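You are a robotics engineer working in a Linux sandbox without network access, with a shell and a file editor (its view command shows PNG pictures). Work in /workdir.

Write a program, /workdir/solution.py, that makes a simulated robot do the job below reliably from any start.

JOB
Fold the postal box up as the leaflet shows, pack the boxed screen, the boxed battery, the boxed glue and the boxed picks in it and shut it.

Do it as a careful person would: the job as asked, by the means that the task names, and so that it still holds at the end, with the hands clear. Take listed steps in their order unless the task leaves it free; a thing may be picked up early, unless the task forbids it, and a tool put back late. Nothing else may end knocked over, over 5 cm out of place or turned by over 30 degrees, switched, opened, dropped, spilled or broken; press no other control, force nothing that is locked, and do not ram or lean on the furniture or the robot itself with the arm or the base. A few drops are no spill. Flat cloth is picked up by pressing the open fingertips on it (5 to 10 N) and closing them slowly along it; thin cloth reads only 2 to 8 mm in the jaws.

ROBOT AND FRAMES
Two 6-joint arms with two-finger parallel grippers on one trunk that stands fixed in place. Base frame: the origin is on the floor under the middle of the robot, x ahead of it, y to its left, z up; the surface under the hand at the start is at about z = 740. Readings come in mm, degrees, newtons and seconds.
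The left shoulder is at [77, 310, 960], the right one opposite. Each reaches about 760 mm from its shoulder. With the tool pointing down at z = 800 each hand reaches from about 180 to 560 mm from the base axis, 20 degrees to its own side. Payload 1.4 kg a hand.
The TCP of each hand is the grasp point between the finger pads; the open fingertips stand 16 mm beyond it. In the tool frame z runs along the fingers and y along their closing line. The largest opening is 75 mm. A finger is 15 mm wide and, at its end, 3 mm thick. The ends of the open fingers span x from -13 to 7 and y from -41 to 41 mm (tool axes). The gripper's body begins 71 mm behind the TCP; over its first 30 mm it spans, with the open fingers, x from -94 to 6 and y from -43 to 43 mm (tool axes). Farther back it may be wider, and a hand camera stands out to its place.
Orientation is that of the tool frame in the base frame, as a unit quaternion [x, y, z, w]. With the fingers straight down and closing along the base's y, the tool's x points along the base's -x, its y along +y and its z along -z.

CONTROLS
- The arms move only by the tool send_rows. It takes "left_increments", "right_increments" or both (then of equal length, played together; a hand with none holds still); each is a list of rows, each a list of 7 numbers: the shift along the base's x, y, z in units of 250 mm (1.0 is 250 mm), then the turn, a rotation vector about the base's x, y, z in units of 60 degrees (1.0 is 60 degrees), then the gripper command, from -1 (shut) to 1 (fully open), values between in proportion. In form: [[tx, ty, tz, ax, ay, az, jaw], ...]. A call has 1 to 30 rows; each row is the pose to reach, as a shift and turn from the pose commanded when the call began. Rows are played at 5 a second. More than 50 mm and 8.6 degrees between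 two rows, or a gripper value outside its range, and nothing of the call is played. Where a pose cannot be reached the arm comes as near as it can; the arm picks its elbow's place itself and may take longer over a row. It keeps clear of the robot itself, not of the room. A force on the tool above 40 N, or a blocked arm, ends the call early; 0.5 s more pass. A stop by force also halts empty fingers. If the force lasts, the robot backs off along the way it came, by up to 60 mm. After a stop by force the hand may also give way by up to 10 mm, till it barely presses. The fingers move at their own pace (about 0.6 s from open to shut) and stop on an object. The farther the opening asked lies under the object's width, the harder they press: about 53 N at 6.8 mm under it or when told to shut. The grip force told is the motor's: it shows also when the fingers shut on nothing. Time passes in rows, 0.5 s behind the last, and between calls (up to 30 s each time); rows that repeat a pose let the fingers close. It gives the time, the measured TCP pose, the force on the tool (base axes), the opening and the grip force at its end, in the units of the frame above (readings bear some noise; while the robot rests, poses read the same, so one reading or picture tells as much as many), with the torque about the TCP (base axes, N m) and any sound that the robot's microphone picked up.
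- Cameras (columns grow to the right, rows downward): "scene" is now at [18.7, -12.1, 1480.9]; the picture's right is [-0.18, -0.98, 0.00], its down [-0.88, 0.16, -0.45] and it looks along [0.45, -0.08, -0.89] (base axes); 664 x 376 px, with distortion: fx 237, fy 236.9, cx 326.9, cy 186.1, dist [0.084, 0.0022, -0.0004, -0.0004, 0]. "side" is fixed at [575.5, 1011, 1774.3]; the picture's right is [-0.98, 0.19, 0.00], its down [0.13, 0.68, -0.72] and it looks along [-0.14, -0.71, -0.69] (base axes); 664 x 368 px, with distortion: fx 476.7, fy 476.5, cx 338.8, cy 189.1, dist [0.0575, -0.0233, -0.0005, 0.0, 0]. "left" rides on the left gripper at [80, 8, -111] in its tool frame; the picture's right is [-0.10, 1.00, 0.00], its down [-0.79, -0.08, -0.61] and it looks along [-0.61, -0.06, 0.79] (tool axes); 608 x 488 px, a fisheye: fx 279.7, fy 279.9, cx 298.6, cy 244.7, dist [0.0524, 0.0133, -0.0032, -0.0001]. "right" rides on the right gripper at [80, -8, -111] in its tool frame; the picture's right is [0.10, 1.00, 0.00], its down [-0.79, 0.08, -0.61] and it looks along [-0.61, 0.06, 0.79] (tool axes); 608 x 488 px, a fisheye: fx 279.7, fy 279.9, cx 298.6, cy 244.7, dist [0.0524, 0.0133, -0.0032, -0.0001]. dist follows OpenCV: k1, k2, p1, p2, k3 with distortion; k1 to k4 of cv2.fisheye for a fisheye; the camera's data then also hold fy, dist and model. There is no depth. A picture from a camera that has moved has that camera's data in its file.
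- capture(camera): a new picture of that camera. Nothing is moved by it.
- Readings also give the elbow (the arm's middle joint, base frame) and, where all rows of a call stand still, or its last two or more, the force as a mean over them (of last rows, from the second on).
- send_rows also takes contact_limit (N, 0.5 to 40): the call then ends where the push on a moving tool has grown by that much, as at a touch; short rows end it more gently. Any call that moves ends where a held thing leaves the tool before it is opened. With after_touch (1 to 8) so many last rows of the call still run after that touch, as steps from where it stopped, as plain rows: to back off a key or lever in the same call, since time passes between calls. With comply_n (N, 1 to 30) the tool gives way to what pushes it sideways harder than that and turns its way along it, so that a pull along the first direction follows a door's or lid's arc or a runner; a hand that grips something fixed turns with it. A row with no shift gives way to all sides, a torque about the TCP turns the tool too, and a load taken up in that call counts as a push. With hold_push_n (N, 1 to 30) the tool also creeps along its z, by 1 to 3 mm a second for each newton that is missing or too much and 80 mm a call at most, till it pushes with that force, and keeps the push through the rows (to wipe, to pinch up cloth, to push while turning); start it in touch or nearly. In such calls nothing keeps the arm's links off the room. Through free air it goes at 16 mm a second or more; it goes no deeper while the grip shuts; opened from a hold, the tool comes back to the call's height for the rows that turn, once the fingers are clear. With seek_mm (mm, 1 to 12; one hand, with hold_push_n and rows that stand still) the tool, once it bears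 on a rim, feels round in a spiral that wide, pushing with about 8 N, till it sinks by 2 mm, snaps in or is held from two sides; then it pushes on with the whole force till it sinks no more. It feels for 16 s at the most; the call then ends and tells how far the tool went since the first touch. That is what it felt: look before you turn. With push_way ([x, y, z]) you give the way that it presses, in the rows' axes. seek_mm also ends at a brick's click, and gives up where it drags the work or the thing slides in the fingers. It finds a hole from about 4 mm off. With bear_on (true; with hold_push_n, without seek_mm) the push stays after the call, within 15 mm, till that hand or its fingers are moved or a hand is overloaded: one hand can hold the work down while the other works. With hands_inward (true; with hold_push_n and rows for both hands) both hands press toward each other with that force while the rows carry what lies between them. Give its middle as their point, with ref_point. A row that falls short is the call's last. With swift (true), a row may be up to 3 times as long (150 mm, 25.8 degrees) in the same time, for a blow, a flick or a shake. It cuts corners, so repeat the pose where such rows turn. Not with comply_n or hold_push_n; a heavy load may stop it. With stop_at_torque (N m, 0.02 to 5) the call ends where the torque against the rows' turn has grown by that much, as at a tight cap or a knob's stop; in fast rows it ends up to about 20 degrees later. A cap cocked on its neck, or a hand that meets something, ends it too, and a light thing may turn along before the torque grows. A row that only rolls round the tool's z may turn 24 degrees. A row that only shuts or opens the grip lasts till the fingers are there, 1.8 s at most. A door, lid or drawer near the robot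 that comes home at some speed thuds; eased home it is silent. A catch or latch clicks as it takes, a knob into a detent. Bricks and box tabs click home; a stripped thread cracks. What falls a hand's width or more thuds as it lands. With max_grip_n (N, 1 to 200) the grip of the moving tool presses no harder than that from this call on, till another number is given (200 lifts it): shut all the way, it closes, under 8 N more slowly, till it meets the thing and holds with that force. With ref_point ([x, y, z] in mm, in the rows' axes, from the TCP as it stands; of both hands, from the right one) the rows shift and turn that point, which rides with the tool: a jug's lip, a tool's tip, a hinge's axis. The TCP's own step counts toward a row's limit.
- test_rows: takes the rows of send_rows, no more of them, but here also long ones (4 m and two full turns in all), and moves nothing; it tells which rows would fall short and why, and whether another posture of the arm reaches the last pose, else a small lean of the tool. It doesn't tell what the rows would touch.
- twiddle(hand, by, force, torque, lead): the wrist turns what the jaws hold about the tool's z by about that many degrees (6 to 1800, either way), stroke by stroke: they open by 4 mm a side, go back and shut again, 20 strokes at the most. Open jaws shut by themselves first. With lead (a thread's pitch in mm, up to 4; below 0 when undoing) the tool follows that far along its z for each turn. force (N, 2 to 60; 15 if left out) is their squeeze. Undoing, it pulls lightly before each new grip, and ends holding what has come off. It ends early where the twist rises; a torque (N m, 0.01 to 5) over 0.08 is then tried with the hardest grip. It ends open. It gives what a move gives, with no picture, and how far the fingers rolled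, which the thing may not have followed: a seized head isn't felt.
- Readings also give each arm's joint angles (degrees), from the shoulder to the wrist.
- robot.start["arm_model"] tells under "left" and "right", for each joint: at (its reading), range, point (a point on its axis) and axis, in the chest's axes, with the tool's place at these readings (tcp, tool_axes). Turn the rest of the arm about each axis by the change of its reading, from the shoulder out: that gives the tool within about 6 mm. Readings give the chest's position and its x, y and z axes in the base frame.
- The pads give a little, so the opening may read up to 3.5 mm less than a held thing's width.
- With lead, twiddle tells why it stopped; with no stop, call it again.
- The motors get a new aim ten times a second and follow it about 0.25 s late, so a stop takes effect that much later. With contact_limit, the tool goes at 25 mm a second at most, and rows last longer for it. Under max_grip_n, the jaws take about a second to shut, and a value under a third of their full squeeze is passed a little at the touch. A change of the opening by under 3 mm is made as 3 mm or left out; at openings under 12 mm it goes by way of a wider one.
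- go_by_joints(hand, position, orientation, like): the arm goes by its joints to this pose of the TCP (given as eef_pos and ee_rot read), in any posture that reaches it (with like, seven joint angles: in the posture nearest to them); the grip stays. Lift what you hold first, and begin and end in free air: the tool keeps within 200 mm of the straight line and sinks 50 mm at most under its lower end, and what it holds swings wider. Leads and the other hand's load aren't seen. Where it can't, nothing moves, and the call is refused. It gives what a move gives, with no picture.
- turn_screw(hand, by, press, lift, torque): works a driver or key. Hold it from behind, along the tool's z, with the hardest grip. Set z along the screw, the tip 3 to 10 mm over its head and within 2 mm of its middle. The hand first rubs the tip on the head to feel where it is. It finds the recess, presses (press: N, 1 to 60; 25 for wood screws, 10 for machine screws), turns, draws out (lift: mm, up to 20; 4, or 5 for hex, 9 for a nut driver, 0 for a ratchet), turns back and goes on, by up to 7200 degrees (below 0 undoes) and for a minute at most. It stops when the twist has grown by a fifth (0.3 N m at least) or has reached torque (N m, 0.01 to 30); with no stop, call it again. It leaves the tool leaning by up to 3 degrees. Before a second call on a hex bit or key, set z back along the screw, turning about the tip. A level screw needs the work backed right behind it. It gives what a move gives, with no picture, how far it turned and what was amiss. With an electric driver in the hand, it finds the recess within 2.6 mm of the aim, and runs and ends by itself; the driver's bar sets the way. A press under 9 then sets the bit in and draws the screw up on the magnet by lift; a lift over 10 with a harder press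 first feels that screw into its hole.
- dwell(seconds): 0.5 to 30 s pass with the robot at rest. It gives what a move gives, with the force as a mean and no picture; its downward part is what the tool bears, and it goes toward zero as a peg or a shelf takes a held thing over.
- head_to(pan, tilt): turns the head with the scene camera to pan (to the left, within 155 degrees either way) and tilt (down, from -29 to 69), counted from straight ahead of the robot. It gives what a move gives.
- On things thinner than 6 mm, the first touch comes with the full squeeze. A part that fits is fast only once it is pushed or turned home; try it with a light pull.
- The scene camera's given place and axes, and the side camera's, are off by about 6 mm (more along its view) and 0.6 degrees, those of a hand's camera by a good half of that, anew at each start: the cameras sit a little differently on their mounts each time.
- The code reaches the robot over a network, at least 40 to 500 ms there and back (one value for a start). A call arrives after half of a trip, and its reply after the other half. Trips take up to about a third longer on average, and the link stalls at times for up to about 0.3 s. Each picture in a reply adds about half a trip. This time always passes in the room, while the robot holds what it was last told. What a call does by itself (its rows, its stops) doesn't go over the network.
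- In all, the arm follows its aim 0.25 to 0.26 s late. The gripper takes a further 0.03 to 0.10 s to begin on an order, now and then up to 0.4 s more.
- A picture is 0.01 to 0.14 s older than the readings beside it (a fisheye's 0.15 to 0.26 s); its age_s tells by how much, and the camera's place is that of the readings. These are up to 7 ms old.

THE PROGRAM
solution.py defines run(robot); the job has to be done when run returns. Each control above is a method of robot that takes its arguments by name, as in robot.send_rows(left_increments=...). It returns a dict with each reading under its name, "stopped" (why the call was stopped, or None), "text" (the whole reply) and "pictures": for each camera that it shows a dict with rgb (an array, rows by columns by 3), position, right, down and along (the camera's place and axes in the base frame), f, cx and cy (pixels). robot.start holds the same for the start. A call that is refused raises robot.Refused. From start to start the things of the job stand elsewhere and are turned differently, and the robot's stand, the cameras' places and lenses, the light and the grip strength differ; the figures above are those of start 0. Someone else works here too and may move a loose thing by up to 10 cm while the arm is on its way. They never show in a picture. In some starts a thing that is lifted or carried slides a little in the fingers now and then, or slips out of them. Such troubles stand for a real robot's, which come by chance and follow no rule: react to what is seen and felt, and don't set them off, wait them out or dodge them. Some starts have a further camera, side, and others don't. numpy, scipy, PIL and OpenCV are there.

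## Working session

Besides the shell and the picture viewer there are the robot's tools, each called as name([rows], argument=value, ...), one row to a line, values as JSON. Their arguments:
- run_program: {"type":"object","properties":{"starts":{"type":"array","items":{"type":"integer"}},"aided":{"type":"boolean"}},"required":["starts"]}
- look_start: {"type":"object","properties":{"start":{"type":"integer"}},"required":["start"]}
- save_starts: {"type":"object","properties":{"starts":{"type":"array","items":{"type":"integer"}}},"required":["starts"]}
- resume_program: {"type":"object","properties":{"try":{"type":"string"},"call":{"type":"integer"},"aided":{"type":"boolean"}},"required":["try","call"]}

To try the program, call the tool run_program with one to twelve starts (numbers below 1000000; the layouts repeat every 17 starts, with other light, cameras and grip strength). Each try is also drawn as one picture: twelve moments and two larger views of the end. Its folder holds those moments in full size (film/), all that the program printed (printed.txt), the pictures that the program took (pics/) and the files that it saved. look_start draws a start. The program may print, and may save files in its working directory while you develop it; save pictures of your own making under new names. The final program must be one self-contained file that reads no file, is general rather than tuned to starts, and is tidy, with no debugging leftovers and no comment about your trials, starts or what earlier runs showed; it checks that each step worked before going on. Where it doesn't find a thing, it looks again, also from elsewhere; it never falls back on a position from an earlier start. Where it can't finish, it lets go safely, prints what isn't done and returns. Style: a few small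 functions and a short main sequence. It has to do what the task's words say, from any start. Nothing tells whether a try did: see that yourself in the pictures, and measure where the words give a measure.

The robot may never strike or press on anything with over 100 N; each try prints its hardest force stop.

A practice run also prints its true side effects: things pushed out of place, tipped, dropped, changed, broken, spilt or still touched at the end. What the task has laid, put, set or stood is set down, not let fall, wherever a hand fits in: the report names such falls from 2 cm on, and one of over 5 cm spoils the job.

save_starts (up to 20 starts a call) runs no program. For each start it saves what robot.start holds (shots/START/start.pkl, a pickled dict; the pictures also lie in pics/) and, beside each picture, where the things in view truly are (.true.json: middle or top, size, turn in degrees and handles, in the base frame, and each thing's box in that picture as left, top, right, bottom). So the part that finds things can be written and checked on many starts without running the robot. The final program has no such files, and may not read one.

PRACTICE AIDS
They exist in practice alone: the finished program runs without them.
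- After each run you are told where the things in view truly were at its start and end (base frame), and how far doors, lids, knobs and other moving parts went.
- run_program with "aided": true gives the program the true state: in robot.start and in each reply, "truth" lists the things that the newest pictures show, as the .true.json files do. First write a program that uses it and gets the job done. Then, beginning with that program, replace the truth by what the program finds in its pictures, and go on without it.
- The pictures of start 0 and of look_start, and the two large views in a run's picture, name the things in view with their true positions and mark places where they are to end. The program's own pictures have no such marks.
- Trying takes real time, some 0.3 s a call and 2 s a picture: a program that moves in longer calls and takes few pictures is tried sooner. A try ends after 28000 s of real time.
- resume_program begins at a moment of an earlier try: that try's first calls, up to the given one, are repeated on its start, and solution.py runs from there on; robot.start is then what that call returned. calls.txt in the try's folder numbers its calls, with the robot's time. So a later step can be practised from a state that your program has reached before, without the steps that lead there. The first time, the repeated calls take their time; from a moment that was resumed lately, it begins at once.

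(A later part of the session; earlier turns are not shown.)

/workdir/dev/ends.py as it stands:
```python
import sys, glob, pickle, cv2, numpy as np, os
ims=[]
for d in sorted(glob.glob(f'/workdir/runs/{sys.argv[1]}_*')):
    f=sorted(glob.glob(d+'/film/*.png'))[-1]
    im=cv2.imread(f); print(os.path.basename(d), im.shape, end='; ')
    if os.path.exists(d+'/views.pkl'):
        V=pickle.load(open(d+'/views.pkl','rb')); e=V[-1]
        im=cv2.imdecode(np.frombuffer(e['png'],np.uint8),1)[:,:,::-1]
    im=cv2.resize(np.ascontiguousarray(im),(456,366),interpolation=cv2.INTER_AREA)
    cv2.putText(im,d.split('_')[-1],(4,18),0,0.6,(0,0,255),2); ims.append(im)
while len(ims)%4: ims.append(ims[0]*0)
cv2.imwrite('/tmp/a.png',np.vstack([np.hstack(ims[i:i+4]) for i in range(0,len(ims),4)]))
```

run_program(starts=[68,69,70,71,72,73,74,75,76,77,78,79], aided=true)

```text
start 68: the program ran to its end; ended at 1329 s after 467 calls; force stops 0; side effects: none; picture: runs/084_start68/film.png
truly, at the start (base frame, mm): postal box middle [357.0, -19.0, 741.0], turned 159.0 degrees; boxed screen middle [412.0, 383.0, 749.0], turned 175.0 degrees; postal box inside top [356.0, -21.0, 743.0], turned 159.0 degrees; boxed battery middle [551.0, 289.0, 749.0], turned 83.0 degrees; boxed glue middle [295.0, -407.0, 750.0], turned -146.0 degrees; boxed picks middle [566.0, -443.0, 748.0], turned -77.0 degrees; postal box back wall middle [320.0, -118.0, 741.0], turned to -0.0 degrees (shut 90.0, open 0.0); postal box left back ear middle [437.0, -162.0, 741.0], turned to 0.0 degrees (shut 90.0, open 0.0); postal box lid middle [284.0, -212.0, 741.0], turned to -0.0 degrees (shut 90.0, open 0.0); postal box left lid wing middle [391.0, -256.0, 741.0], turned to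 0.0 degrees (shut 90.0, open 0.0); postal box left side middle [475.0, -64.0, 741.0], turned to 0.0 degrees (shut 90.0, open 0.0); postal box lid flap middle [250.0, -302.0, 741.0], turned to 0.0 degrees (shut 90.0, open 0.0); postal box right lid wing middle [175.0, -175.0, 741.0], turned to 0.0 degrees (shut 90.0, open 0.0); postal box right back ear middle [203.0, -74.0, 741.0], turned to 0.0 degrees (shut 90.0, open 0.0); postal box right side middle [239.0, 25.0, 741.0], turned to 0.0 degrees (shut 90.0, open 0.0); postal box front wall middle [394.0, 80.0, 741.0], turned to -0.0 degrees (shut 90.0, open 0.0)
truly, at the end (base frame, mm): postal box middle [387.0, 27.0, 741.0], turned 180.0 degrees; boxed screen middle [403.0, -11.0, 752.0], turned 90.0 degrees; postal box inside top [387.0, 26.0, 743.0], turned 180.0 degrees; boxed battery middle [433.0, 55.0, 752.0], turned 89.0 degrees; boxed glue middle [316.0, 29.0, 753.0], turned 0.0 degrees; boxed picks middle [360.0, 52.0, 751.0], turned -1.0 degrees; postal box right front ear middle [315.0, 106.0, 766.0], turned to 89.6 degrees (shut 90.0, open 0.0); postal box wall top middle [387.0, 106.0, 789.0], turned to 94.1 degrees (shut 90.0, open 0.0); postal box front wall middle [387.0, 109.0, 766.0], turned to 89.4 degrees (shut 90.0, open 0.0)
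truly, parts that move: postal box back wall turns from 90 (shut) to 0 (open) degrees: -0 at the start, -0.7 to 90.5 on the way, 87.5 at the end; postal box left back ear turns from 90 (shut) to 0 (open) degrees: 0 at the start, -78.9 to 158.3 on the way, 89.4 at the end; postal box lid turns from 90 (shut) to 0 (open) degrees: -0 at the start, -0.8 to 95 on the way, 95 at the end; postal box left lid wing turns from 90 (shut) to 0 (open) degrees: 0 at the start, 0 to 169.4 on the way, 89.2 at the end; postal box left side turns from 90 (shut) to 0 (open) degrees: 0 at the start, 0 to 161.4 on the way, 89.9 at the end; postal box lid flap turns from 90 (shut) to 0 (open) degrees: 0 at the start, 0 to 113 on the way, 84.6 at the end; postal box right lid wing turns from 90 (shut) to 0 (open) degrees: 0 at the start, 0 to 169.5 on the way, 88.8 at the end; postal box right back ear turns from 90 (shut) to 0 (open) degrees: 0 at the start, -78.9 to 162 on the way, 89.4 at the end

start 69: the program ran to its end; ended at 1322 s after 458 calls; force stops 0; side effects: none; picture: runs/084_start69/film.png
truly, at the start (base frame, mm): postal box middle [433.0, 34.0, 741.0], turned 155.0 degrees; boxed screen middle [429.0, 342.0, 749.0], turned -173.0 degrees; postal box inside top [433.0, 32.0, 743.0], turned 155.0 degrees; boxed battery middle [588.0, 369.0, 749.0], turned -173.0 degrees; boxed glue middle [526.0, -457.0, 750.0], turned 7.0 degrees; boxed picks middle [300.0, -359.0, 748.0], turned -13.0 degrees; postal box right side middle [319.0, 87.0, 741.0], turned to 0.0 degrees (shut 90.0, open 0.0); postal box right front ear middle [365.0, 184.0, 741.0], turned to -0.0 degrees (shut 90.0, open 0.0); postal box right back ear middle [275.0, -9.0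, 741.0], turned to 0.0 degrees (shut 90.0, open 0.0); postal box lid middle [346.0, -153.0, 741.0], turned to 0.0 degrees (shut 90.0, open 0.0); postal box front wall middle [478.0, 130.0, 741.0], turned to -0.0 degrees (shut 90.0, open 0.0); postal box right lid wing middle [240.0, -107.0, 741.0], turned to 0.0 degrees (shut 90.0, open 0.0); postal box wall top middle [490.0, 155.0, 741.0], turned to -0.0 degrees (shut 90.0, open 0.0); postal box lid flap middle [306.0, -240.0, 741.0], turned to 0.0 degrees (shut 90.0, open 0.0); postal box back wall middle [389.0, -62.0, 741.0], turned to -0.0 degrees (shut 90.0, open 0.0); postal box inner wall middle [501.0, 179.0, 741.0], turned to 0.0 degrees (shut 90.0, open 0.0)
truly, at the end (base frame, mm): postal box middle [386.0, 29.0, 741.0], turned -179.0 degrees; boxed screen middle [403.0, -7.0, 752.0], turned -90.0 degrees; postal box inside top [386.0, 27.0, 743.0], turned -179.0 degrees; boxed battery middle [431.0, 57.0, 752.0], turned -89.0 degrees; boxed glue middle [318.0, 26.0, 753.0], turned -179.0 degrees; boxed picks middle [360.0, 58.0, 751.0], turned -180.0 degrees; postal box right front ear middle [313.0, 106.0, 765.0], turned to 89.6 degrees (shut 90.0, open 0.0); postal box wall top middle [385.0, 107.0, 789.0], turned to 94.0 degrees (shut 90.0, open 0.0)
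truly, parts that move: postal box right side turns from 90 (shut) to 0 (open) degrees: 0 at the start, 0 to 161.7 on the way, 90.1 at the end; postal box right front ear turns from 90 (shut) to 0 (open) degrees: -0 at the start, -78.9 to 162.3 on the way, 89.6 at the end; postal box right back ear turns from 90 (shut) to 0 (open) degrees: 0 at the start, -78.9 to 162.2 on the way, 89.4 at the end; postal box lid turns from 90 (shut) to 0 (open) degrees: 0 at the start, -0.8 to 95 on the way, 94.9 at the end; postal box front wall turns from 90 (shut) to 0 (open) degrees: -0 at the start, -0.1 to 90.5 on the way, 89.4 at the end; postal box right lid wing turns from 90 (shut) to 0 (open) degrees: 0 at the start, 0 to 165.2 on the way, 87.8 at the end; postal box wall top turns from 90 (shut) to 0 (open) degrees: -0 at the start, -0 to 97.5 on the way, 94 at the end; postal box lid flap turns from 90 (shut) to 0 (open) degrees: 0 at the start, 0 to 113.7 on the way, 84.6 at the end

start 70: the program ran to its end; ended at 1252 s after 459 calls; force stops 0; side effects: none; picture: runs/084_start70/film.png
truly, at the start (base frame, mm): postal box middle [372.0, 58.0, 741.0], turned -169.0 degrees; boxed screen middle [305.0, 399.0, 749.0], turned 44.0 degrees; postal box inside top [373.0, 56.0, 743.0], turned -169.0 degrees; boxed battery middle [478.0, 397.0, 749.0], turned 138.0 degrees; boxed glue middle [504.0, -370.0, 750.0], turned 60.0 degrees; boxed picks middle [299.0, -331.0, 748.0], turned 87.0 degrees; postal box wall top middle [347.0, 188.0, 741.0], turned to -0.0 degrees (shut 90.0, open 0.0); postal box front wall middle [352.0, 162.0, 741.0], turned to -0.0 degrees (shut 90.0, open 0.0); postal box inner wall middle [342.0, 215.0,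 741.0], turned to 0.0 degrees (shut 90.0, open 0.0); postal box right lid wing middle [298.0, -170.0, 741.0], turned to 0.0 degrees (shut 90.0, open 0.0); postal box right back ear middle [269.0, -69.0, 741.0], turned to 0.0 degrees (shut 90.0, open 0.0); postal box lid middle [411.0, -145.0, 741.0], turned to 0.0 degrees (shut 90.0, open 0.0); postal box back wall middle [392.0, -46.0, 741.0], turned to -0.0 degrees (shut 90.0, open 0.0); postal box left front ear middle [475.0, 187.0, 741.0], turned to -0.0 degrees (shut 90.0, open 0.0); postal box right front ear middle [229.0, 140.0, 741.0], turned to -0.0 degrees (shut 90.0, open 0.0); postal box lid flap middle [429.0, -239.0, 741.0], turned to 0.0 degrees (shut 90.0, open 0.0)
truly, at the end (base frame, mm): postal box middle [392.0, 21.0, 741.0], turned -179.0 degrees; boxed screen middle [410.0, -15.0, 752.0], turned 90.0 degrees; postal box inside top [392.0, 19.0, 743.0], turned -179.0 degrees; boxed battery middle [439.0, 49.0, 752.0], turned 90.0 degrees; boxed glue middle [324.0, 21.0, 753.0], turned -180.0 degrees; boxed picks middle [367.0, 49.0, 751.0], turned -180.0 degrees; postal box right front ear middle [319.0, 99.0, 765.0], turned to 89.6 degrees (shut 90.0, open 0.0); postal box wall top middle [391.0, 100.0, 789.0], turned to 93.9 degrees (shut 90.0, open 0.0)
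truly, parts that move: postal box wall top turns from 90 (shut) to 0 (open) degrees: -0 at the start, -0 to 97.5 on the way, 93.9 at the end; postal box front wall turns from 90 (shut) to 0 (open) degrees: -0 at the start, -0.1 to 90.6 on the way, 89.4 at the end; postal box inner wall turns from 90 (shut) to 0 (open) degrees: 0 at the start, -0.1 to 110.7 on the way, 85.3 at the end; postal box right lid wing turns from 90 (shut) to 0 (open) degrees: 0 at the start, 0 to 170 on the way, 88.4 at the end; postal box right back ear turns from 90 (shut) to 0 (open) degrees: 0 at the start, -78.9 to 161.8 on the way, 89.4 at the end; postal box lid turns from 90 (shut) to 0 (open) degrees: 0 at the start, -0.8 to 94.9 on the way, 94.9 at the end; postal box back wall turns from 90 (shut) to 0 (open) degrees: -0 at the start, -0.7 to 90.5 on the way, 87.5 at the end; postal box left front ear turns from 90 (shut) to 0 (open) degrees: -0 at the start, -78.9 to 158.4 on the way, 89.6 at the end

start 71: the program ran to its end; ended at 1307 s after 456 calls; force stops 0; side effects: none; picture: runs/084_start71/film.png
truly, at the start (base frame, mm): postal box middle [392.0, 3.0, 741.0], turned -178.0 degrees; boxed screen middle [368.0, 476.0, 749.0], turned -108.0 degrees; postal box inside top [392.0, 1.0, 743.0], turned -178.0 degrees; boxed battery middle [463.0, 255.0, 749.0], turned -101.0 degrees; boxed glue middle [468.0, -470.0, 750.0], turned 94.0 degrees; boxed picks middle [319.0, -384.0, 748.0], turned 47.0 degrees; postal box right front ear middle [262.0, 106.0, 741.0], turned to -0.0 degrees (shut 90.0, open 0.0); postal box right side middle [266.0, -1.0, 741.0], turned to 0.0 degrees (shut 90.0, open 0.0); postal box right back ear middle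 [270.0, -106.0, 741.0], turned to 0.0 degrees (shut 90.0, open 0.0); postal box front wall middle [388.0, 109.0, 741.0], turned to -0.0 degrees (shut 90.0, open 0.0); postal box wall top middle [387.0, 136.0, 741.0], turned to -0.0 degrees (shut 90.0, open 0.0); postal box inner wall middle [386.0, 163.0, 741.0], turned to 0.0 degrees (shut 90.0, open 0.0); postal box right lid wing middle [283.0, -210.0, 741.0], turned to 0.0 degrees (shut 90.0, open 0.0); postal box back wall middle [395.0, -103.0, 741.0], turned to -0.0 degrees (shut 90.0, open 0.0); postal box lid middle [399.0, -203.0, 741.0], turned to 0.0 degrees (shut 90.0, open 0.0); postal box left front ear middle [513.0, 115.0, 741.0], turned to -0.0 degrees (shut 90.0, open 0.0)
truly, at the end (base frame, mm): postal box middle [394.0, 28.0, 741.0], turned -180.0 degrees; boxed screen middle [412.0, -9.0, 752.0], turned -90.0 degrees; postal box inside top [394.0, 26.0, 743.0], turned -180.0 degrees; boxed battery middle [442.0, 55.0, 752.0], turned -90.0 degrees; boxed glue middle [326.0, 28.0, 753.0], turned -179.0 degrees; boxed picks middle [370.0, 54.0, 751.0], turned -180.0 degrees; postal box right front ear middle [322.0, 106.0, 765.0], turned to 89.6 degrees (shut 90.0, open 0.0); postal box wall top middle [394.0, 106.0, 789.0], turned to 93.9 degrees (shut 90.0, open 0.0); postal box front wall middle [394.0, 109.0, 766.0], turned to 89.4 degrees (shut 90.0, open 0.0)
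truly, parts that move: postal box right front ear turns from 90 (shut) to 0 (open) degrees: -0 at the start, -78.9 to 162.7 on the way, 89.6 at the end; postal box right side turns from 90 (shut) to 0 (open) degrees: 0 at the start, 0 to 161.7 on the way, 90.1 at the end; postal box right back ear turns from 90 (shut) to 0 (open) degrees: 0 at the start, -78.9 to 162.3 on the way, 89.4 at the end; postal box front wall turns from 90 (shut) to 0 (open) degrees: -0 at the start, -0.1 to 90.6 on the way, 89.4 at the end; postal box wall top turns from 90 (shut) to 0 (open) degrees: -0 at the start, -0 to 97.5 on the way, 93.9 at the end; postal box inner wall turns from 90 (shut) to 0 (open) degrees: 0 at the start, -0.1 to 110.7 on the way, 85.3 at the end; postal box right lid wing turns from 90 (shut) to 0 (open) degrees: 0 at the start, 0 to 171.5 on the way, 90 at the end; postal box back wall turns from 90 (shut) to 0 (open) degrees: -0 at the start, -0.6 to 90.5 on the way, 87.5 at the end

start 72: the program ran to its end; ended at 1233 s after 454 calls; force stops 0; side effects: none; picture: runs/084_start72/film.png
truly, at the start (base frame, mm): postal box middle [442.0, 70.0, 741.0], turned 1.0 degrees; boxed screen middle [383.0, 589.0, 749.0], turned -129.0 degrees; postal box inside top [442.0, 72.0, 743.0], turned 1.0 degrees; boxed battery middle [559.0, 423.0, 749.0], turned 71.0 degrees; boxed glue middle [348.0, -207.0, 750.0], turned 172.0 degrees; boxed picks middle [528.0, -240.0, 748.0], turned -135.0 degrees; postal box left back ear middle [314.0, 172.0, 741.0], turned to 0.0 degrees (shut 90.0, open 0.0); postal box left lid wing middle [322.0, 277.0, 741.0], turned to 0.0 degrees (shut 90.0, open 0.0); postal box back wall middle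 [440.0, 176.0, 741.0], turned to -0.0 degrees (shut 90.0, open 0.0); postal box lid middle [438.0, 276.0, 741.0], turned to 0.0 degrees (shut 90.0, open 0.0); postal box left side middle [317.0, 67.0, 741.0], turned to 0.0 degrees (shut 90.0, open 0.0); postal box left front ear middle [319.0, -40.0, 741.0], turned to -0.0 degrees (shut 90.0, open 0.0); postal box lid flap middle [435.0, 372.0, 741.0], turned to 0.0 degrees (shut 90.0, open 0.0); postal box right lid wing middle [553.0, 282.0, 741.0], turned to 0.0 degrees (shut 90.0, open 0.0); postal box right back ear middle [565.0, 178.0, 741.0], turned to 0.0 degrees (shut 90.0, open 0.0); postal box front wall middle [445.0, -36.0, 741.0], turned to -0.0 degrees (shut 90.0, open 0.0)
truly, at the end (base frame, mm): postal box middle [382.0, -31.0, 741.0], turned -1.0 degrees; boxed screen middle [399.0, 8.0, 752.0], turned 89.0 degrees; postal box inside top [382.0, -29.0, 743.0], turned -1.0 degrees; boxed battery middle [426.0, -57.0, 752.0], turned 89.0 degrees; boxed glue middle [312.0, -34.0, 753.0], turned 179.0 degrees; boxed picks middle [355.0, -62.0, 751.0], turned -1.0 degrees; postal box left front ear middle [308.0, -108.0, 765.0], turned to 89.6 degrees (shut 90.0, open 0.0); postal box wall top middle [380.0, -110.0, 789.0], turned to 94.0 degrees (shut 90.0, open 0.0)
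truly, parts that move: postal box left back ear turns from 90 (shut) to 0 (open) degrees: 0 at the start, -78.9 to 162.7 on the way, 89.4 at the end; postal box left lid wing turns from 90 (shut) to 0 (open) degrees: 0 at the start, 0 to 170.5 on the way, 88.4 at the end; postal box back wall turns from 90 (shut) to 0 (open) degrees: -0 at the start, -0.3 to 90.5 on the way, 87.5 at the end; postal box lid turns from 90 (shut) to 0 (open) degrees: 0 at the start, -0.8 to 94.9 on the way, 94.9 at the end; postal box left side turns from 90 (shut) to 0 (open) degrees: 0 at the start, 0 to 161.9 on the way, 90.2 at the end; postal box left front ear turns from 90 (shut) to 0 (open) degrees: -0 at the start, -78.9 to 162.3 on the way, 89.6 at the end; postal box lid flap turns from 90 (shut) to 0 (open) degrees: 0 at the start, 0 to 114.3 on the way, 84.7 at the end; postal box right lid wing turns from 90 (shut) to 0 (open) degrees: 0 at the start, 0 to 169 on the way, 88.4 at the end

start 73: the program ran to its end; ended at 1677 s after 576 calls; force stops 0; side effects: none; picture: runs/084_start73/film.png
truly, at the start (base frame, mm): postal box middle [404.0, 89.0, 741.0], turned 147.0 degrees; boxed screen middle [414.0, 417.0, 749.0], turned -104.0 degrees; postal box inside top [403.0, 87.0, 743.0], turned 147.0 degrees; boxed battery middle [586.0, 399.0, 749.0], turned -174.0 degrees; boxed glue middle [600.0, -414.0, 750.0], turned 67.0 degrees; boxed picks middle [363.0, -335.0, 748.0], turned -120.0 degrees; postal box right side middle [298.0, 157.0, 741.0], turned to 0.0 degrees (shut 90.0, open 0.0); postal box right back ear middle [241.0, 68.0, 741.0], turned to 0.0 degrees (shut 90.0, open 0.0); postal box right front ear middle [356.0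, 247.0, 741.0], turned to -0.0 degrees (shut 90.0, open 0.0); postal box back wall middle [347.0, 0.0, 741.0], turned to -0.0 degrees (shut 90.0, open 0.0); postal box front wall middle [461.0, 178.0, 741.0], turned to -0.0 degrees (shut 90.0, open 0.0); postal box wall top middle [476.0, 201.0, 741.0], turned to -0.0 degrees (shut 90.0, open 0.0); postal box right lid wing middle [194.0, -25.0, 741.0], turned to 0.0 degrees (shut 90.0, open 0.0); postal box inner wall middle [490.0, 224.0, 741.0], turned to -0.0 degrees (shut 90.0, open 0.0); postal box lid middle [293.0, -85.0, 741.0], turned to -0.0 degrees (shut 90.0, open 0.0); postal box left side middle [510.0, 21.0, 741.0], turned to 0.0 degrees (shut 90.0, open 0.0)
truly, at the end (base frame, mm): postal box middle [383.0, 37.0, 741.0], turned 180.0 degrees; boxed screen middle [399.0, 1.0, 752.0], turned -90.0 degrees; postal box inside top [383.0, 36.0, 743.0], turned 180.0 degrees; boxed battery middle [430.0, 65.0, 752.0], turned -91.0 degrees; boxed glue middle [311.0, 40.0, 753.0], turned 180.0 degrees; boxed picks middle [356.0, 67.0, 751.0], turned -1.0 degrees; postal box right front ear middle [311.0, 116.0, 766.0], turned to 89.6 degrees (shut 90.0, open 0.0); postal box wall top middle [384.0, 116.0, 789.0], turned to 94.0 degrees (shut 90.0, open 0.0); postal box front wall middle [384.0, 119.0, 766.0], turned to 89.4 degrees (shut 90.0, open 0.0)
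truly, parts that move: postal box right side turns from 90 (shut) to 0 (open) degrees: 0 at the start, 0 to 161.9 on the way, 90 at the end; postal box right back ear turns from 90 (shut) to 0 (open) degrees: 0 at the start, -78.9 to 161.9 on the way, 89.4 at the end; postal box right front ear turns from 90 (shut) to 0 (open) degrees: -0 at the start, -78.9 to 161.9 on the way, 89.6 at the end; postal box back wall turns from 90 (shut) to 0 (open) degrees: -0 at the start, -0.6 to 90.5 on the way, 87.5 at the end; postal box front wall turns from 90 (shut) to 0 (open) degrees: -0 at the start, -0.1 to 90.6 on the way, 89.4 at the end; postal box wall top turns from 90 (shut) to 0 (open) degrees: -0 at the start, -0 to 97.5 on the way, 94 at the end; postal box right lid wing turns from 90 (shut) to 0 (open) degrees: 0 at the start, 0 to 167.8 on the way, 88.4 at the end; postal box inner wall turns from 90 (shut) to 0 (open) degrees: -0 at the start, -0.1 to 110.7 on the way, 85.2 at the end

start 74: the program ran to its end; ended at 1368 s after 455 calls; force stops 0; side effects: none; picture: runs/084_start74/film.png
truly, at the start (base frame, mm): postal box middle [397.0, -106.0, 741.0], turned 23.0 degrees; boxed screen middle [341.0, 384.0, 749.0], turned -171.0 degrees; postal box inside top [396.0, -105.0, 743.0], turned 23.0 degrees; boxed battery middle [573.0, 420.0, 749.0], turned 26.0 degrees; boxed glue middle [325.0, -366.0, 750.0], turned 112.0 degrees; boxed picks middle [583.0, -312.0, 748.0], turned -54.0 degrees; postal box left side middle [281.0, -156.0, 741.0], turned to 0.0 degrees (shut 90.0, open 0.0); postal box left front ear middle [324.0, -255.0, 741.0], turned to -0.0 degrees (shut 90.0, open 0.0); postal box left back ear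 middle [240.0, -60.0, 741.0], turned to 0.0 degrees (shut 90.0, open 0.0); postal box front wall middle [439.0, -203.0, 741.0], turned to -0.0 degrees (shut 90.0, open 0.0); postal box back wall middle [355.0, -9.0, 741.0], turned to -0.0 degrees (shut 90.0, open 0.0); postal box wall top middle [450.0, -228.0, 741.0], turned to -0.0 degrees (shut 90.0, open 0.0); postal box inner wall middle [460.0, -253.0, 741.0], turned to -0.0 degrees (shut 90.0, open 0.0); postal box left lid wing middle [207.0, 40.0, 741.0], turned to 0.0 degrees (shut 90.0, open 0.0); postal box right side middle [512.0, -56.0, 741.0], turned to 0.0 degrees (shut 90.0, open 0.0); postal box lid middle [314.0, 83.0, 741.0], turned to -0.0 degrees (shut 90.0, open 0.0)
truly, at the end (base frame, mm): postal box middle [392.0, -39.0, 741.0], turned -1.0 degrees; boxed screen middle [408.0, -2.0, 752.0], turned 89.0 degrees; postal box inside top [392.0, -38.0, 743.0], turned -1.0 degrees; boxed battery middle [437.0, -68.0, 752.0], turned 89.0 degrees; boxed glue middle [321.0, -43.0, 753.0], turned 179.0 degrees; boxed picks middle [366.0, -67.0, 751.0], turned -1.0 degrees; postal box left front ear middle [319.0, -117.0, 766.0], turned to 89.6 degrees (shut 90.0, open 0.0); postal box wall top middle [391.0, -118.0, 789.0], turned to 94.0 degrees (shut 90.0, open 0.0); postal box front wall middle [391.0, -121.0, 766.0], turned to 89.4 degrees (shut 90.0, open 0.0)
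truly, parts that move: postal box left side turns from 90 (shut) to 0 (open) degrees: 0 at the start, 0 to 161.9 on the way, 90 at the end; postal box left front ear turns from 90 (shut) to 0 (open) degrees: -0 at the start, -78.9 to 162.2 on the way, 89.6 at the end; postal box left back ear turns from 90 (shut) to 0 (open) degrees: 0 at the start, -78.9 to 162.2 on the way, 89.4 at the end; postal box front wall turns from 90 (shut) to 0 (open) degrees: -0 at the start, -0.1 to 90.5 on the way, 89.4 at the end; postal box back wall turns from 90 (shut) to 0 (open) degrees: -0 at the start, -0.7 to 90.5 on the way, 87.5 at the end; postal box wall top turns from 90 (shut) to 0 (open) degrees: -0 at the start, -0 to 97.4 on the way, 94 at the end; postal box inner wall turns from 90 (shut) to 0 (open) degrees: -0 at the start, -0.1 to 110.4 on the way, 85.2 at the end; postal box left lid wing turns from 90 (shut) to 0 (open) degrees: 0 at the start, 0 to 168.8 on the way, 89 at the end

start 75: the program ran to its end; ended at 1256 s after 463 calls; force stops 0; side effects: none; picture: runs/084_start75/film.png
truly, at the start (base frame, mm): postal box middle [439.0, 46.0, 741.0], turned -12.0 degrees; boxed screen middle [311.0, 444.0, 749.0], turned 41.0 degrees; postal box inside top [440.0, 48.0, 743.0], turned -12.0 degrees; boxed battery middle [504.0, 445.0, 749.0], turned 22.0 degrees; boxed glue middle [333.0, -360.0, 750.0], turned -1.0 degrees; boxed picks middle [406.0, -428.0, 748.0], turned -60.0 degrees; postal box left back ear middle [338.0, 175.0, 741.0], turned to 0.0 degrees (shut 90.0, open 0.0); postal box left lid wing middle [369.0, 274.0, 741.0], turned to 0.0 degrees (shut 90.0, open 0.0); postal box back wall middle [461.0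, 149.0, 741.0], turned to -0.0 degrees (shut 90.0, open 0.0); postal box lid middle [481.0, 248.0, 741.0], turned to 0.0 degrees (shut 90.0, open 0.0); postal box left side middle [316.0, 72.0, 741.0], turned to 0.0 degrees (shut 90.0, open 0.0); postal box left front ear middle [294.0, -34.0, 741.0], turned to -0.0 degrees (shut 90.0, open 0.0); postal box lid flap middle [501.0, 342.0, 741.0], turned to 0.0 degrees (shut 90.0, open 0.0); postal box right lid wing middle [595.0, 227.0, 741.0], turned to 0.0 degrees (shut 90.0, open 0.0); postal box right back ear middle [584.0, 123.0, 741.0], turned to 0.0 degrees (shut 90.0, open 0.0); postal box inner wall middle [407.0, -111.0, 741.0], turned to 0.0 degrees (shut 90.0, open 0.0)
truly, at the end (base frame, mm): postal box middle [387.0, -34.0, 741.0], turned -1.0 degrees; boxed screen middle [404.0, 4.0, 752.0], turned 90.0 degrees; postal box inside top [387.0, -33.0, 743.0], turned -1.0 degrees; boxed battery middle [431.0, -61.0, 752.0], turned 89.0 degrees; boxed glue middle [316.0, -34.0, 753.0], turned 179.0 degrees; boxed picks middle [359.0, -63.0, 751.0], turned -1.0 degrees; postal box left front ear middle [314.0, -112.0, 766.0], turned to 89.6 degrees (shut 90.0, open 0.0); postal box wall top middle [387.0, -113.0, 789.0], turned to 94.3 degrees (shut 90.0, open 0.0); postal box front wall middle [386.0, -116.0, 766.0], turned to 89.4 degrees (shut 90.0, open 0.0)
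truly, parts that move: postal box left back ear turns from 90 (shut) to 0 (open) degrees: 0 at the start, -78.9 to 162.4 on the way, 89.4 at the end; postal box left lid wing turns from 90 (shut) to 0 (open) degrees: 0 at the start, 0 to 168.2 on the way, 87.8 at the end; postal box back wall turns from 90 (shut) to 0 (open) degrees: -0 at the start, -0.4 to 90.5 on the way, 87.5 at the end; postal box lid turns from 90 (shut) to 0 (open) degrees: 0 at the start, -0.9 to 95 on the way, 94.9 at the end; postal box left side turns from 90 (shut) to 0 (open) degrees: 0 at the start, 0 to 161.7 on the way, 90 at the end; postal box left front ear turns from 90 (shut) to 0 (open) degrees: -0 at the start, -78.9 to 162.3 on the way, 89.6 at the end; postal box lid flap turns from 90 (shut) to 0 (open) degrees: 0 at the start, 0 to 113.8 on the way, 84.7 at the end; postal box right lid wing turns from 90 (shut) to 0 (open) degrees: 0 at the start, 0 to 171.5 on the way, 89.6 at the end

start 76: the program ran to its end; ended at 1348 s after 470 calls; force stops 0; side effects: none; picture: runs/084_start76/film.png
truly, at the start (base frame, mm): postal box middle [386.0, 2.0, 741.0], turned -158.0 degrees; boxed screen middle [303.0, 285.0, 749.0], turned 141.0 degrees; postal box inside top [387.0, 1.0, 743.0], turned -158.0 degrees; boxed battery middle [633.0, 222.0, 749.0], turned 81.0 degrees; boxed glue middle [445.0, -384.0, 750.0], turned 85.0 degrees; boxed picks middle [565.0, -393.0, 748.0], turned -169.0 degrees; postal box wall top middle [336.0, 126.0, 741.0], turned to -0.0 degrees (shut 90.0, open 0.0); postal box inner wall middle [326.0, 150.0, 741.0], turned to 0.0 degrees (shut 90.0, open 0.0); postal box front wall middle [346.0, 100.0, 741.0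], turned to -0.0 degrees (shut 90.0, open 0.0); postal box right front ear middle [229.0, 55.0, 741.0], turned to -0.0 degrees (shut 90.0, open 0.0); postal box left front ear middle [462.0, 149.0, 741.0], turned to -0.0 degrees (shut 90.0, open 0.0); postal box right side middle [270.0, -45.0, 741.0], turned to 0.0 degrees (shut 90.0, open 0.0); postal box left side middle [503.0, 49.0, 741.0], turned to 0.0 degrees (shut 90.0, open 0.0); postal box back wall middle [426.0, -96.0, 741.0], turned to -0.0 degrees (shut 90.0, open 0.0); postal box right back ear middle [309.0, -142.0, 741.0], turned to 0.0 degrees (shut 90.0, open 0.0); postal box left back ear middle [542.0, -48.0, 741.0], turned to 0.0 degrees (shut 90.0, open 0.0)
truly, at the end (base frame, mm): postal box middle [395.0, 28.0, 741.0], turned 180.0 degrees; boxed screen middle [411.0, -7.0, 752.0], turned 89.0 degrees; postal box inside top [395.0, 27.0, 743.0], turned 180.0 degrees; boxed battery middle [441.0, 59.0, 752.0], turned 89.0 degrees; boxed picks middle [370.0, 57.0, 751.0], turned 180.0 degrees; postal box right front ear middle [324.0, 107.0, 766.0], turned to 89.6 degrees (shut 90.0, open 0.0); postal box wall top middle [396.0, 107.0, 789.0], turned to 94.1 degrees (shut 90.0, open 0.0)
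truly, parts that move: postal box wall top turns from 90 (shut) to 0 (open) degrees: -0 at the start, -0 to 97.5 on the way, 94.1 at the end; postal box inner wall turns from 90 (shut) to 0 (open) degrees: 0 at the start, 0 to 110.4 on the way, 85.1 at the end; postal box front wall turns from 90 (shut) to 0 (open) degrees: -0 at the start, -0.1 to 90.5 on the way, 89.4 at the end; postal box right front ear turns from 90 (shut) to 0 (open) degrees: -0 at the start, -78.9 to 162.7 on the way, 89.6 at the end; postal box left front ear turns from 90 (shut) to 0 (open) degrees: -0 at the start, -78.9 to 158.7 on the way, 89.6 at the end; postal box right side turns from 90 (shut) to 0 (open) degrees: 0 at the start, 0 to 161.8 on the way, 90 at the end; postal box left side turns from 90 (shut) to 0 (open) degrees: 0 at the start, 0 to 161.2 on the way, 90 at the end; postal box back wall turns from 90 (shut) to 0 (open) degrees: -0 at the start, -0.8 to 90.5 on the way, 87.5 at the end

start 77: the program ran to its end; ended at 1482 s after 526 calls; force stops 1, the hardest at 40 N; side effects: none; picture: runs/084_start77/film.png
truly, at the start (base frame, mm): postal box middle [461.0, 23.0, 741.0], turned -1.0 degrees; boxed screen middle [655.0, 452.0, 749.0], turned -89.0 degrees; postal box inside top [461.0, 24.0, 743.0], turned -1.0 degrees; boxed battery middle [692.0, 341.0, 749.0], turned 148.0 degrees; boxed glue middle [408.0, -342.0, 750.0], turned -176.0 degrees; boxed picks middle [537.0, -264.0, 748.0], turned 23.0 degrees; postal box left front ear middle [335.0, -84.0, 741.0], turned to -0.0 degrees (shut 90.0, open 0.0); postal box left side middle [335.0, 24.0, 741.0], turned to 0.0 degrees (shut 90.0, open 0.0); postal box wall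 top middle [460.0, -111.0, 741.0], turned to -0.0 degrees (shut 90.0, open 0.0); postal box front wall middle [460.0, -83.0, 741.0], turned to -0.0 degrees (shut 90.0, open 0.0); postal box inner wall middle [460.0, -137.0, 741.0], turned to -0.0 degrees (shut 90.0, open 0.0); postal box left back ear middle [337.0, 129.0, 741.0], turned to 0.0 degrees (shut 90.0, open 0.0); postal box right front ear middle [586.0, -86.0, 741.0], turned to -0.0 degrees (shut 90.0, open 0.0); postal box back wall middle [462.0, 128.0, 741.0], turned to -0.0 degrees (shut 90.0, open 0.0); postal box right side middle [587.0, 21.0, 741.0], turned to 0.0 degrees (shut 90.0, open 0.0); postal box lid flap middle [464.0, 325.0, 741.0], turned to 0.0 degrees (shut 90.0, open 0.0)
truly, at the end (base frame, mm): postal box middle [384.0, -28.0, 741.0], turned 0.0 degrees; boxed screen middle [401.0, 8.0, 752.0], turned -90.0 degrees; postal box inside top [384.0, -27.0, 743.0], turned 0.0 degrees; boxed battery middle [429.0, -55.0, 752.0], turned 91.0 degrees; boxed glue middle [315.0, -33.0, 753.0], turned 0.0 degrees; boxed picks middle [358.0, -59.0, 751.0], turned 0.0 degrees; postal box left front ear middle [313.0, -107.0, 766.0], turned to 89.6 degrees (shut 90.0, open 0.0); postal box wall top middle [385.0, -107.0, 789.0], turned to 94.2 degrees (shut 90.0, open 0.0); postal box front wall middle [385.0, -110.0, 766.0], turned to 89.4 degrees (shut 90.0, open 0.0)
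truly, parts that move: postal box left front ear turns from 90 (shut) to 0 (open) degrees: -0 at the start, -78.9 to 162.6 on the way, 89.6 at the end; postal box left side turns from 90 (shut) to 0 (open) degrees: 0 at the start, 0 to 161.7 on the way, 89.9 at the end; postal box wall top turns from 90 (shut) to 0 (open) degrees: -0 at the start, -0 to 97.4 on the way, 94.2 at the end; postal box front wall turns from 90 (shut) to 0 (open) degrees: -0 at the start, -0.1 to 90.5 on the way, 89.4 at the end; postal box inner wall turns from 90 (shut) to 0 (open) degrees: -0 at the start, -0 to 109.3 on the way, 84.9 at the end; postal box left back ear turns from 90 (shut) to 0 (open) degrees: 0 at the start, -78.9 to 162.5 on the way, 89.4 at the end; postal box right front ear turns from 90 (shut) to 0 (open) degrees: -0 at the start, -78.6 to 159.1 on the way, 89.6 at the end; postal box back wall turns from 90 (shut) to 0 (open) degrees: -0 at the start, -0.1 to 90.5 on the way, 87.5 at the end

start 78: the program ran to its end; ended at 1409 s after 521 calls; force stops 0; side effects: none; picture: runs/084_start78/film.png
truly, at the start (base frame, mm): postal box middle [482.0, 70.0, 741.0], turned 164.0 degrees; boxed screen middle [529.0, 331.0, 749.0], turned 86.0 degrees; postal box inside top [481.0, 69.0, 743.0], turned 164.0 degrees; boxed battery middle [707.0, 414.0, 749.0], turned 81.0 degrees; boxed glue middle [364.0, -331.0, 750.0], turned -26.0 degrees; boxed picks middle [590.0, -307.0, 748.0], turned -106.0 degrees; postal box right lid wing middle [314.0, -100.0, 741.0], turned to 0.0 degrees (shut 90.0, open 0.0); postal box right back ear middle [333.0, 3.0, 741.0], turned to 0.0 degrees (shut 90.0, open 0.0); postal box lid middle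 [426.0, -128.0, 741.0], turned to 0.0 degrees (shut 90.0, open 0.0); postal box back wall middle [453.0, -32.0, 741.0], turned to -0.0 degrees (shut 90.0, open 0.0); postal box right side middle [361.0, 104.0, 741.0], turned to 0.0 degrees (shut 90.0, open 0.0); postal box lid flap middle [401.0, -221.0, 741.0], turned to 0.0 degrees (shut 90.0, open 0.0); postal box left lid wing middle [537.0, -162.0, 741.0], turned to 0.0 degrees (shut 90.0, open 0.0); postal box right front ear middle [390.0, 208.0, 741.0], turned to -0.0 degrees (shut 90.0, open 0.0); postal box left back ear middle [574.0, -65.0, 741.0], turned to 0.0 degrees (shut 90.0, open 0.0); postal box front wall middle [510.0, 172.0, 741.0], turned to -0.0 degrees (shut 90.0, open 0.0)
truly, at the end (base frame, mm): postal box middle [385.0, 33.0, 741.0], turned -179.0 degrees; boxed screen middle [403.0, -3.0, 752.0], turned 90.0 degrees; postal box inside top [385.0, 31.0, 743.0], turned -179.0 degrees; boxed battery middle [431.0, 61.0, 752.0], turned 90.0 degrees; boxed glue middle [314.0, 37.0, 753.0], turned 1.0 degrees; boxed picks middle [358.0, 62.0, 751.0], turned 1.0 degrees; postal box wall top middle [384.0, 112.0, 789.0], turned to 94.0 degrees (shut 90.0, open 0.0); postal box front wall middle [384.0, 115.0, 766.0], turned to 89.4 degrees (shut 90.0, open 0.0)
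truly, parts that move: postal box right lid wing turns from 90 (shut) to 0 (open) degrees: 0 at the start, 0 to 167.6 on the way, 87.8 at the end; postal box right back ear turns from 90 (shut) to 0 (open) degrees: 0 at the start, -78.9 to 162.5 on the way, 89.4 at the end; postal box lid turns from 90 (shut) to 0 (open) degrees: 0 at the start, -0.9 to 95 on the way, 94.9 at the end; postal box back wall turns from 90 (shut) to 0 (open) degrees: -0 at the start, -0.4 to 90.5 on the way, 87.5 at the end; postal box right side turns from 90 (shut) to 0 (open) degrees: 0 at the start, 0 to 161.8 on the way, 89.9 at the end; postal box lid flap turns from 90 (shut) to 0 (open) degrees: 0 at the start, 0 to 114.1 on the way, 84.7 at the end; postal box left lid wing turns from 90 (shut) to 0 (open) degrees: 0 at the start, 0 to 170.6 on the way, 88.9 at the end; postal box right front ear turns from 90 (shut) to 0 (open) degrees: -0 at the start, -78.9 to 162.9 on the way, 89.6 at the end

start 79: the program ran to its end; ended at 1390 s after 482 calls; force stops 0; side effects: none; picture: runs/084_start79/film.png
truly, at the start (base frame, mm): postal box middle [404.0, -71.0, 741.0], turned -24.0 degrees; boxed screen middle [380.0, 339.0, 749.0], turned -115.0 degrees; postal box inside top [404.0, -69.0, 743.0], turned -24.0 degrees; boxed battery middle [609.0, 298.0, 749.0], turned -52.0 degrees; boxed glue middle [354.0, -412.0, 750.0], turned 57.0 degrees; boxed picks middle [437.0, -308.0, 748.0], turned -134.0 degrees; postal box wall top middle [349.0, -193.0, 741.0], turned to -0.0 degrees (shut 90.0, open 0.0); postal box front wall middle [361.0, -168.0, 741.0], turned to -0.0 degrees (shut 90.0, open 0.0); postal box inner wall middle [338.0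, -217.0, 741.0], turned to -0.0 degrees (shut 90.0, open 0.0); postal box left back ear middle [332.0, 76.0, 741.0], turned to 0.0 degrees (shut 90.0, open 0.0); postal box left front ear middle [245.0, -118.0, 741.0], turned to -0.0 degrees (shut 90.0, open 0.0); postal box right front ear middle [475.0, -220.0, 741.0], turned to -0.0 degrees (shut 90.0, open 0.0); postal box left side middle [289.0, -20.0, 741.0], turned to 0.0 degrees (shut 90.0, open 0.0); postal box right side middle [519.0, -122.0, 741.0], turned to 0.0 degrees (shut 90.0, open 0.0); postal box left lid wing middle [384.0, 167.0, 741.0], turned to 0.0 degrees (shut 90.0, open 0.0); postal box back wall middle [447.0, 26.0, 741.0], turned to -0.0 degrees (shut 90.0, open 0.0)
truly, at the end (base frame, mm): postal box middle [384.0, -36.0, 741.0], turned -1.0 degrees; boxed screen middle [401.0, 0.0, 752.0], turned -91.0 degrees; postal box inside top [384.0, -35.0, 743.0], turned -1.0 degrees; boxed battery middle [428.0, -64.0, 752.0], turned -91.0 degrees; boxed glue middle [314.0, -39.0, 753.0], turned 179.0 degrees; boxed picks middle [357.0, -67.0, 751.0], turned -2.0 degrees; postal box wall top middle [383.0, -115.0, 789.0], turned to 94.0 degrees (shut 90.0, open 0.0); postal box left front ear middle [310.0, -113.0, 765.0], turned to 89.6 degrees (shut 90.0, open 0.0); postal box front wall middle [383.0, -118.0, 766.0], turned to 89.4 degrees (shut 90.0, open 0.0); postal box inner wall middle [383.0, -111.0, 765.0], turned to 85.2 degrees (shut 90.0, open 0.0)
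truly, parts that move: postal box wall top turns from 90 (shut) to 0 (open) degrees: -0 at the start, -0 to 97.5 on the way, 94 at the end; postal box front wall turns from 90 (shut) to 0 (open) degrees: -0 at the start, -0.2 to 90.5 on the way, 89.4 at the end; postal box inner wall turns from 90 (shut) to 0 (open) degrees: -0 at the start, -0.1 to 109.8 on the way, 85.2 at the end; postal box left back ear turns from 90 (shut) to 0 (open) degrees: 0 at the start, -78.9 to 162.3 on the way, 89.4 at the end; postal box left front ear turns from 90 (shut) to 0 (open) degrees: -0 at the start, -78.9 to 161.9 on the way, 89.6 at the end; postal box right front ear turns from 90 (shut) to 0 (open) degrees: -0 at the start, -78.9 to 160.8 on the way, 89.6 at the end; postal box left side turns from 90 (shut) to 0 (open) degrees: 0 at the start, 0 to 161.7 on the way, 90.1 at the end; postal box right side turns from 90 (shut) to 0 (open) degrees: 0 at the start, 0 to 161.2 on the way, 90.1 at the end
```

```bash
cd /workdir/dev && ./sm 084; echo; awk '/== 14 /,/DONE/' ../runs/084_start76/log.txt | cut -c1-170; ./py ends.py 084
```

```text
084_start68: 99:34 0:26 1:26 2:22 3:23 4:29 5:27 6:30 7:11 8:27 9:40 10:25 11:19 12:12 13:12 14:17 15:13 16: @431
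      1 DONE 1328.5
084_start69: 99:45 0:26 1:26 2:22 3:23 4:29 5:23 6:30 7:11 8:27 9:26 10:25 11:19 12:12 13:20 14:15 15:13 16: @430
      1 DONE 1321.6
084_start70: 99:34 0:26 1:26 2:34 3:23 4:29 5:32 6:30 7:11 8:27 9:26 10:25 11:19 12:12 13:12 14:14 15:13 16: @431
      1 DONE 1251.8
084_start71: 99:36 0:26 1:39 2:22 3:23 4:29 5:26 6:30 7:11 8:27 9:26 10:25 11:19 12:12 13:12 14:14 15:13 16: @428
      1 DONE 1306.8
084_start72: 99:35 0:27 1:26 2:22 3:23 4:29 5:26 6:30 7:11 8:27 9:26 10:25 11:19 12:25 13:13 14:13 15:12 16: @427
      1 DONE 1233.1
084_start73: 99:37 0:26 1:26 2:22 3:37 4:29 5:26 6:30 7:11 8:27 9:122 10:25 11:19 12:12 13:18 14:30 15:14 16: @549
      1 DONE 1677.2
084_start74: 99:37 0:26 1:26 2:22 3:23 4:29 5:29 6:30 7:11 8:27 9:26 10:25 11:19 12:14 13:13 14:13 15:12 16: @420
      1 DONE 1367.6
084_start75: 99:36 0:26 1:49 2:22 3:23 4:29 5:23 6:30 7:11 8:27 9:26 10:25 11:19 12:14 13:13 14:13 15:12 16: @436
      1 DONE 1255.7
084_start76: 99:53 0:26 1:26 2:35 3:23 4:29 5:23 6:30 7:11 8:27 9:26 10:25 11:19 12:12 13:12 14:14 15:13 16: @442
      1 DONE 1347.5
084_start77: 99:50 0:26 1:39 2:34 3:23 4:29 5:26 6:30 7:11 8:27 9:40 10:39 11:19 12:24 13:19 14:13 15:12 16: @499
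      1 HALT stopped in row 15 (left hand): the force on the tool passed its limit at 40 N (the readings are from after the stop); the commanded pose is now the measured 
      1 DONE 1481.7
084_start78: 99:59 0:26 1:39 2:33 3:23 4:29 5:23 6:30 7:11 8:27 9:39 10:38 11:19 12:12 13:20 14:14 15:13 16: @493
      1 DONE 1408.5
084_start79: 99:62 0:26 1:26 2:22 3:23 4:29 5:29 6:30 7:11 8:27 9:26 10:25 11:19 12:14 13:13 14:22 15:12 16: @454
      1 slipped follow
      1 <run_path>.Slipped: stopped in row 5 (right hand): the held thing left the tool; the commanded pose is now the measured one
      1 DONE 1389.3

[415] == 14 pack the boxed glue
[419] close glue miss 0.5 [ 351.  -432.3  740.     0.5] | [359.0, -432.0, 750.0] 0.0 t0
[422] grip glue w 23.1 err [-0.1  0.5  1.6] lean 0.0
[424] look r [387.5  21.8] -0.9 q0.90 | 395,25,741 179 t0 | 
[424] held at [319.8  29.3 829.8] glue miss 0.0 [319.5  28.3 743.   88.9] | [326.0, 32.0, 830.0] 89.0 t0
[427] put glue w 23.1 err [0.9 0.3 0.5] [-0.4  0.8  1.8]
[429] close glue miss 1.4 [321.4  27.8 743.   87.8] | [326.0, 29.0, 753.0] -90.0 t0
[429] == 15 pack the boxed picks
[432] close picks miss 0.4 [ 557.1 -394.9  740.   101.1] | [565.0, -393.0, 748.0] -79.0 t0
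[435] grip picks w 44.1 err [-0.1 -0.8  1.6] lean 0.0
[437] look r [389.   21.3] -1.3 q0.97 | 395,25,741 179 t0 | 
[437] held at [363.6  52.7 825. ] picks miss 0.0 [362.5  52.2 743.   89.1] | [369.0, 54.0, 827.0] -90.0 t1
[440] put picks w 44.1 err [-0.3  0.4 -0. ] [-2.  -1.6  0.8]
[442] close picks miss 0.6 [363.5  52.4 743.   88.2] | [369.0, 54.0, 751.0] 89.0 t0
[442] == 16 shut the lid
hidden? [np.float64(0.6), np.float64(0.7), np.float64(0.7), np.float64(0.5)]
[447] look l [387.1  23.9] -1.1 q0.94 | 395,25,741 179 t0 | back 37/38 lid 6/4
  . [451] wall up: tip [-20.5  83.   44. ] F [ 0.9  4.6 -0.4] w 0.0
  . [453] lid over: tip [-21.2  60.8  58.6] F [-0.2  0.6  2.7] w 74.7
[455] ajar [387.   22.9 740. ] 55.5 48 395,25,741 179 t0 {'lid': 55.1, 'flap': 49.7, 'near wing': 89.3, 'far wing': 87.9}
  . [457] tucked: tip [-20.4 -75.3  35.3] F [-0.8 -3.6 -1.2] w 33.0
hidden? [np.float64(7.4), inf, inf, inf]
[465] look l [389.9  28. ] -0.4 q0.84 | 395,28,741 180 t0 | back 82 lid 94/95 flap 85/85
[466] look l [389.9  27.9] -0.4 q0.87 | 395,28,741 180 t0 | 
DONE 1347.5
084_start68 (400, 640, 3); 084_start69 (400, 640, 3); 084_start70 (400, 640, 3); 084_start71 (400, 640, 3); 084_start72 (400, 640, 3); 084_start73 (400, 640, 3); 084_start74 (400, 640, 3); 084_start75 (400, 640, 3); 084_start76 (400, 640, 3); 084_start77 (400, 640, 3); 084_start78 (400, 640, 3); 084_start79 (400, 640, 3); 
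```

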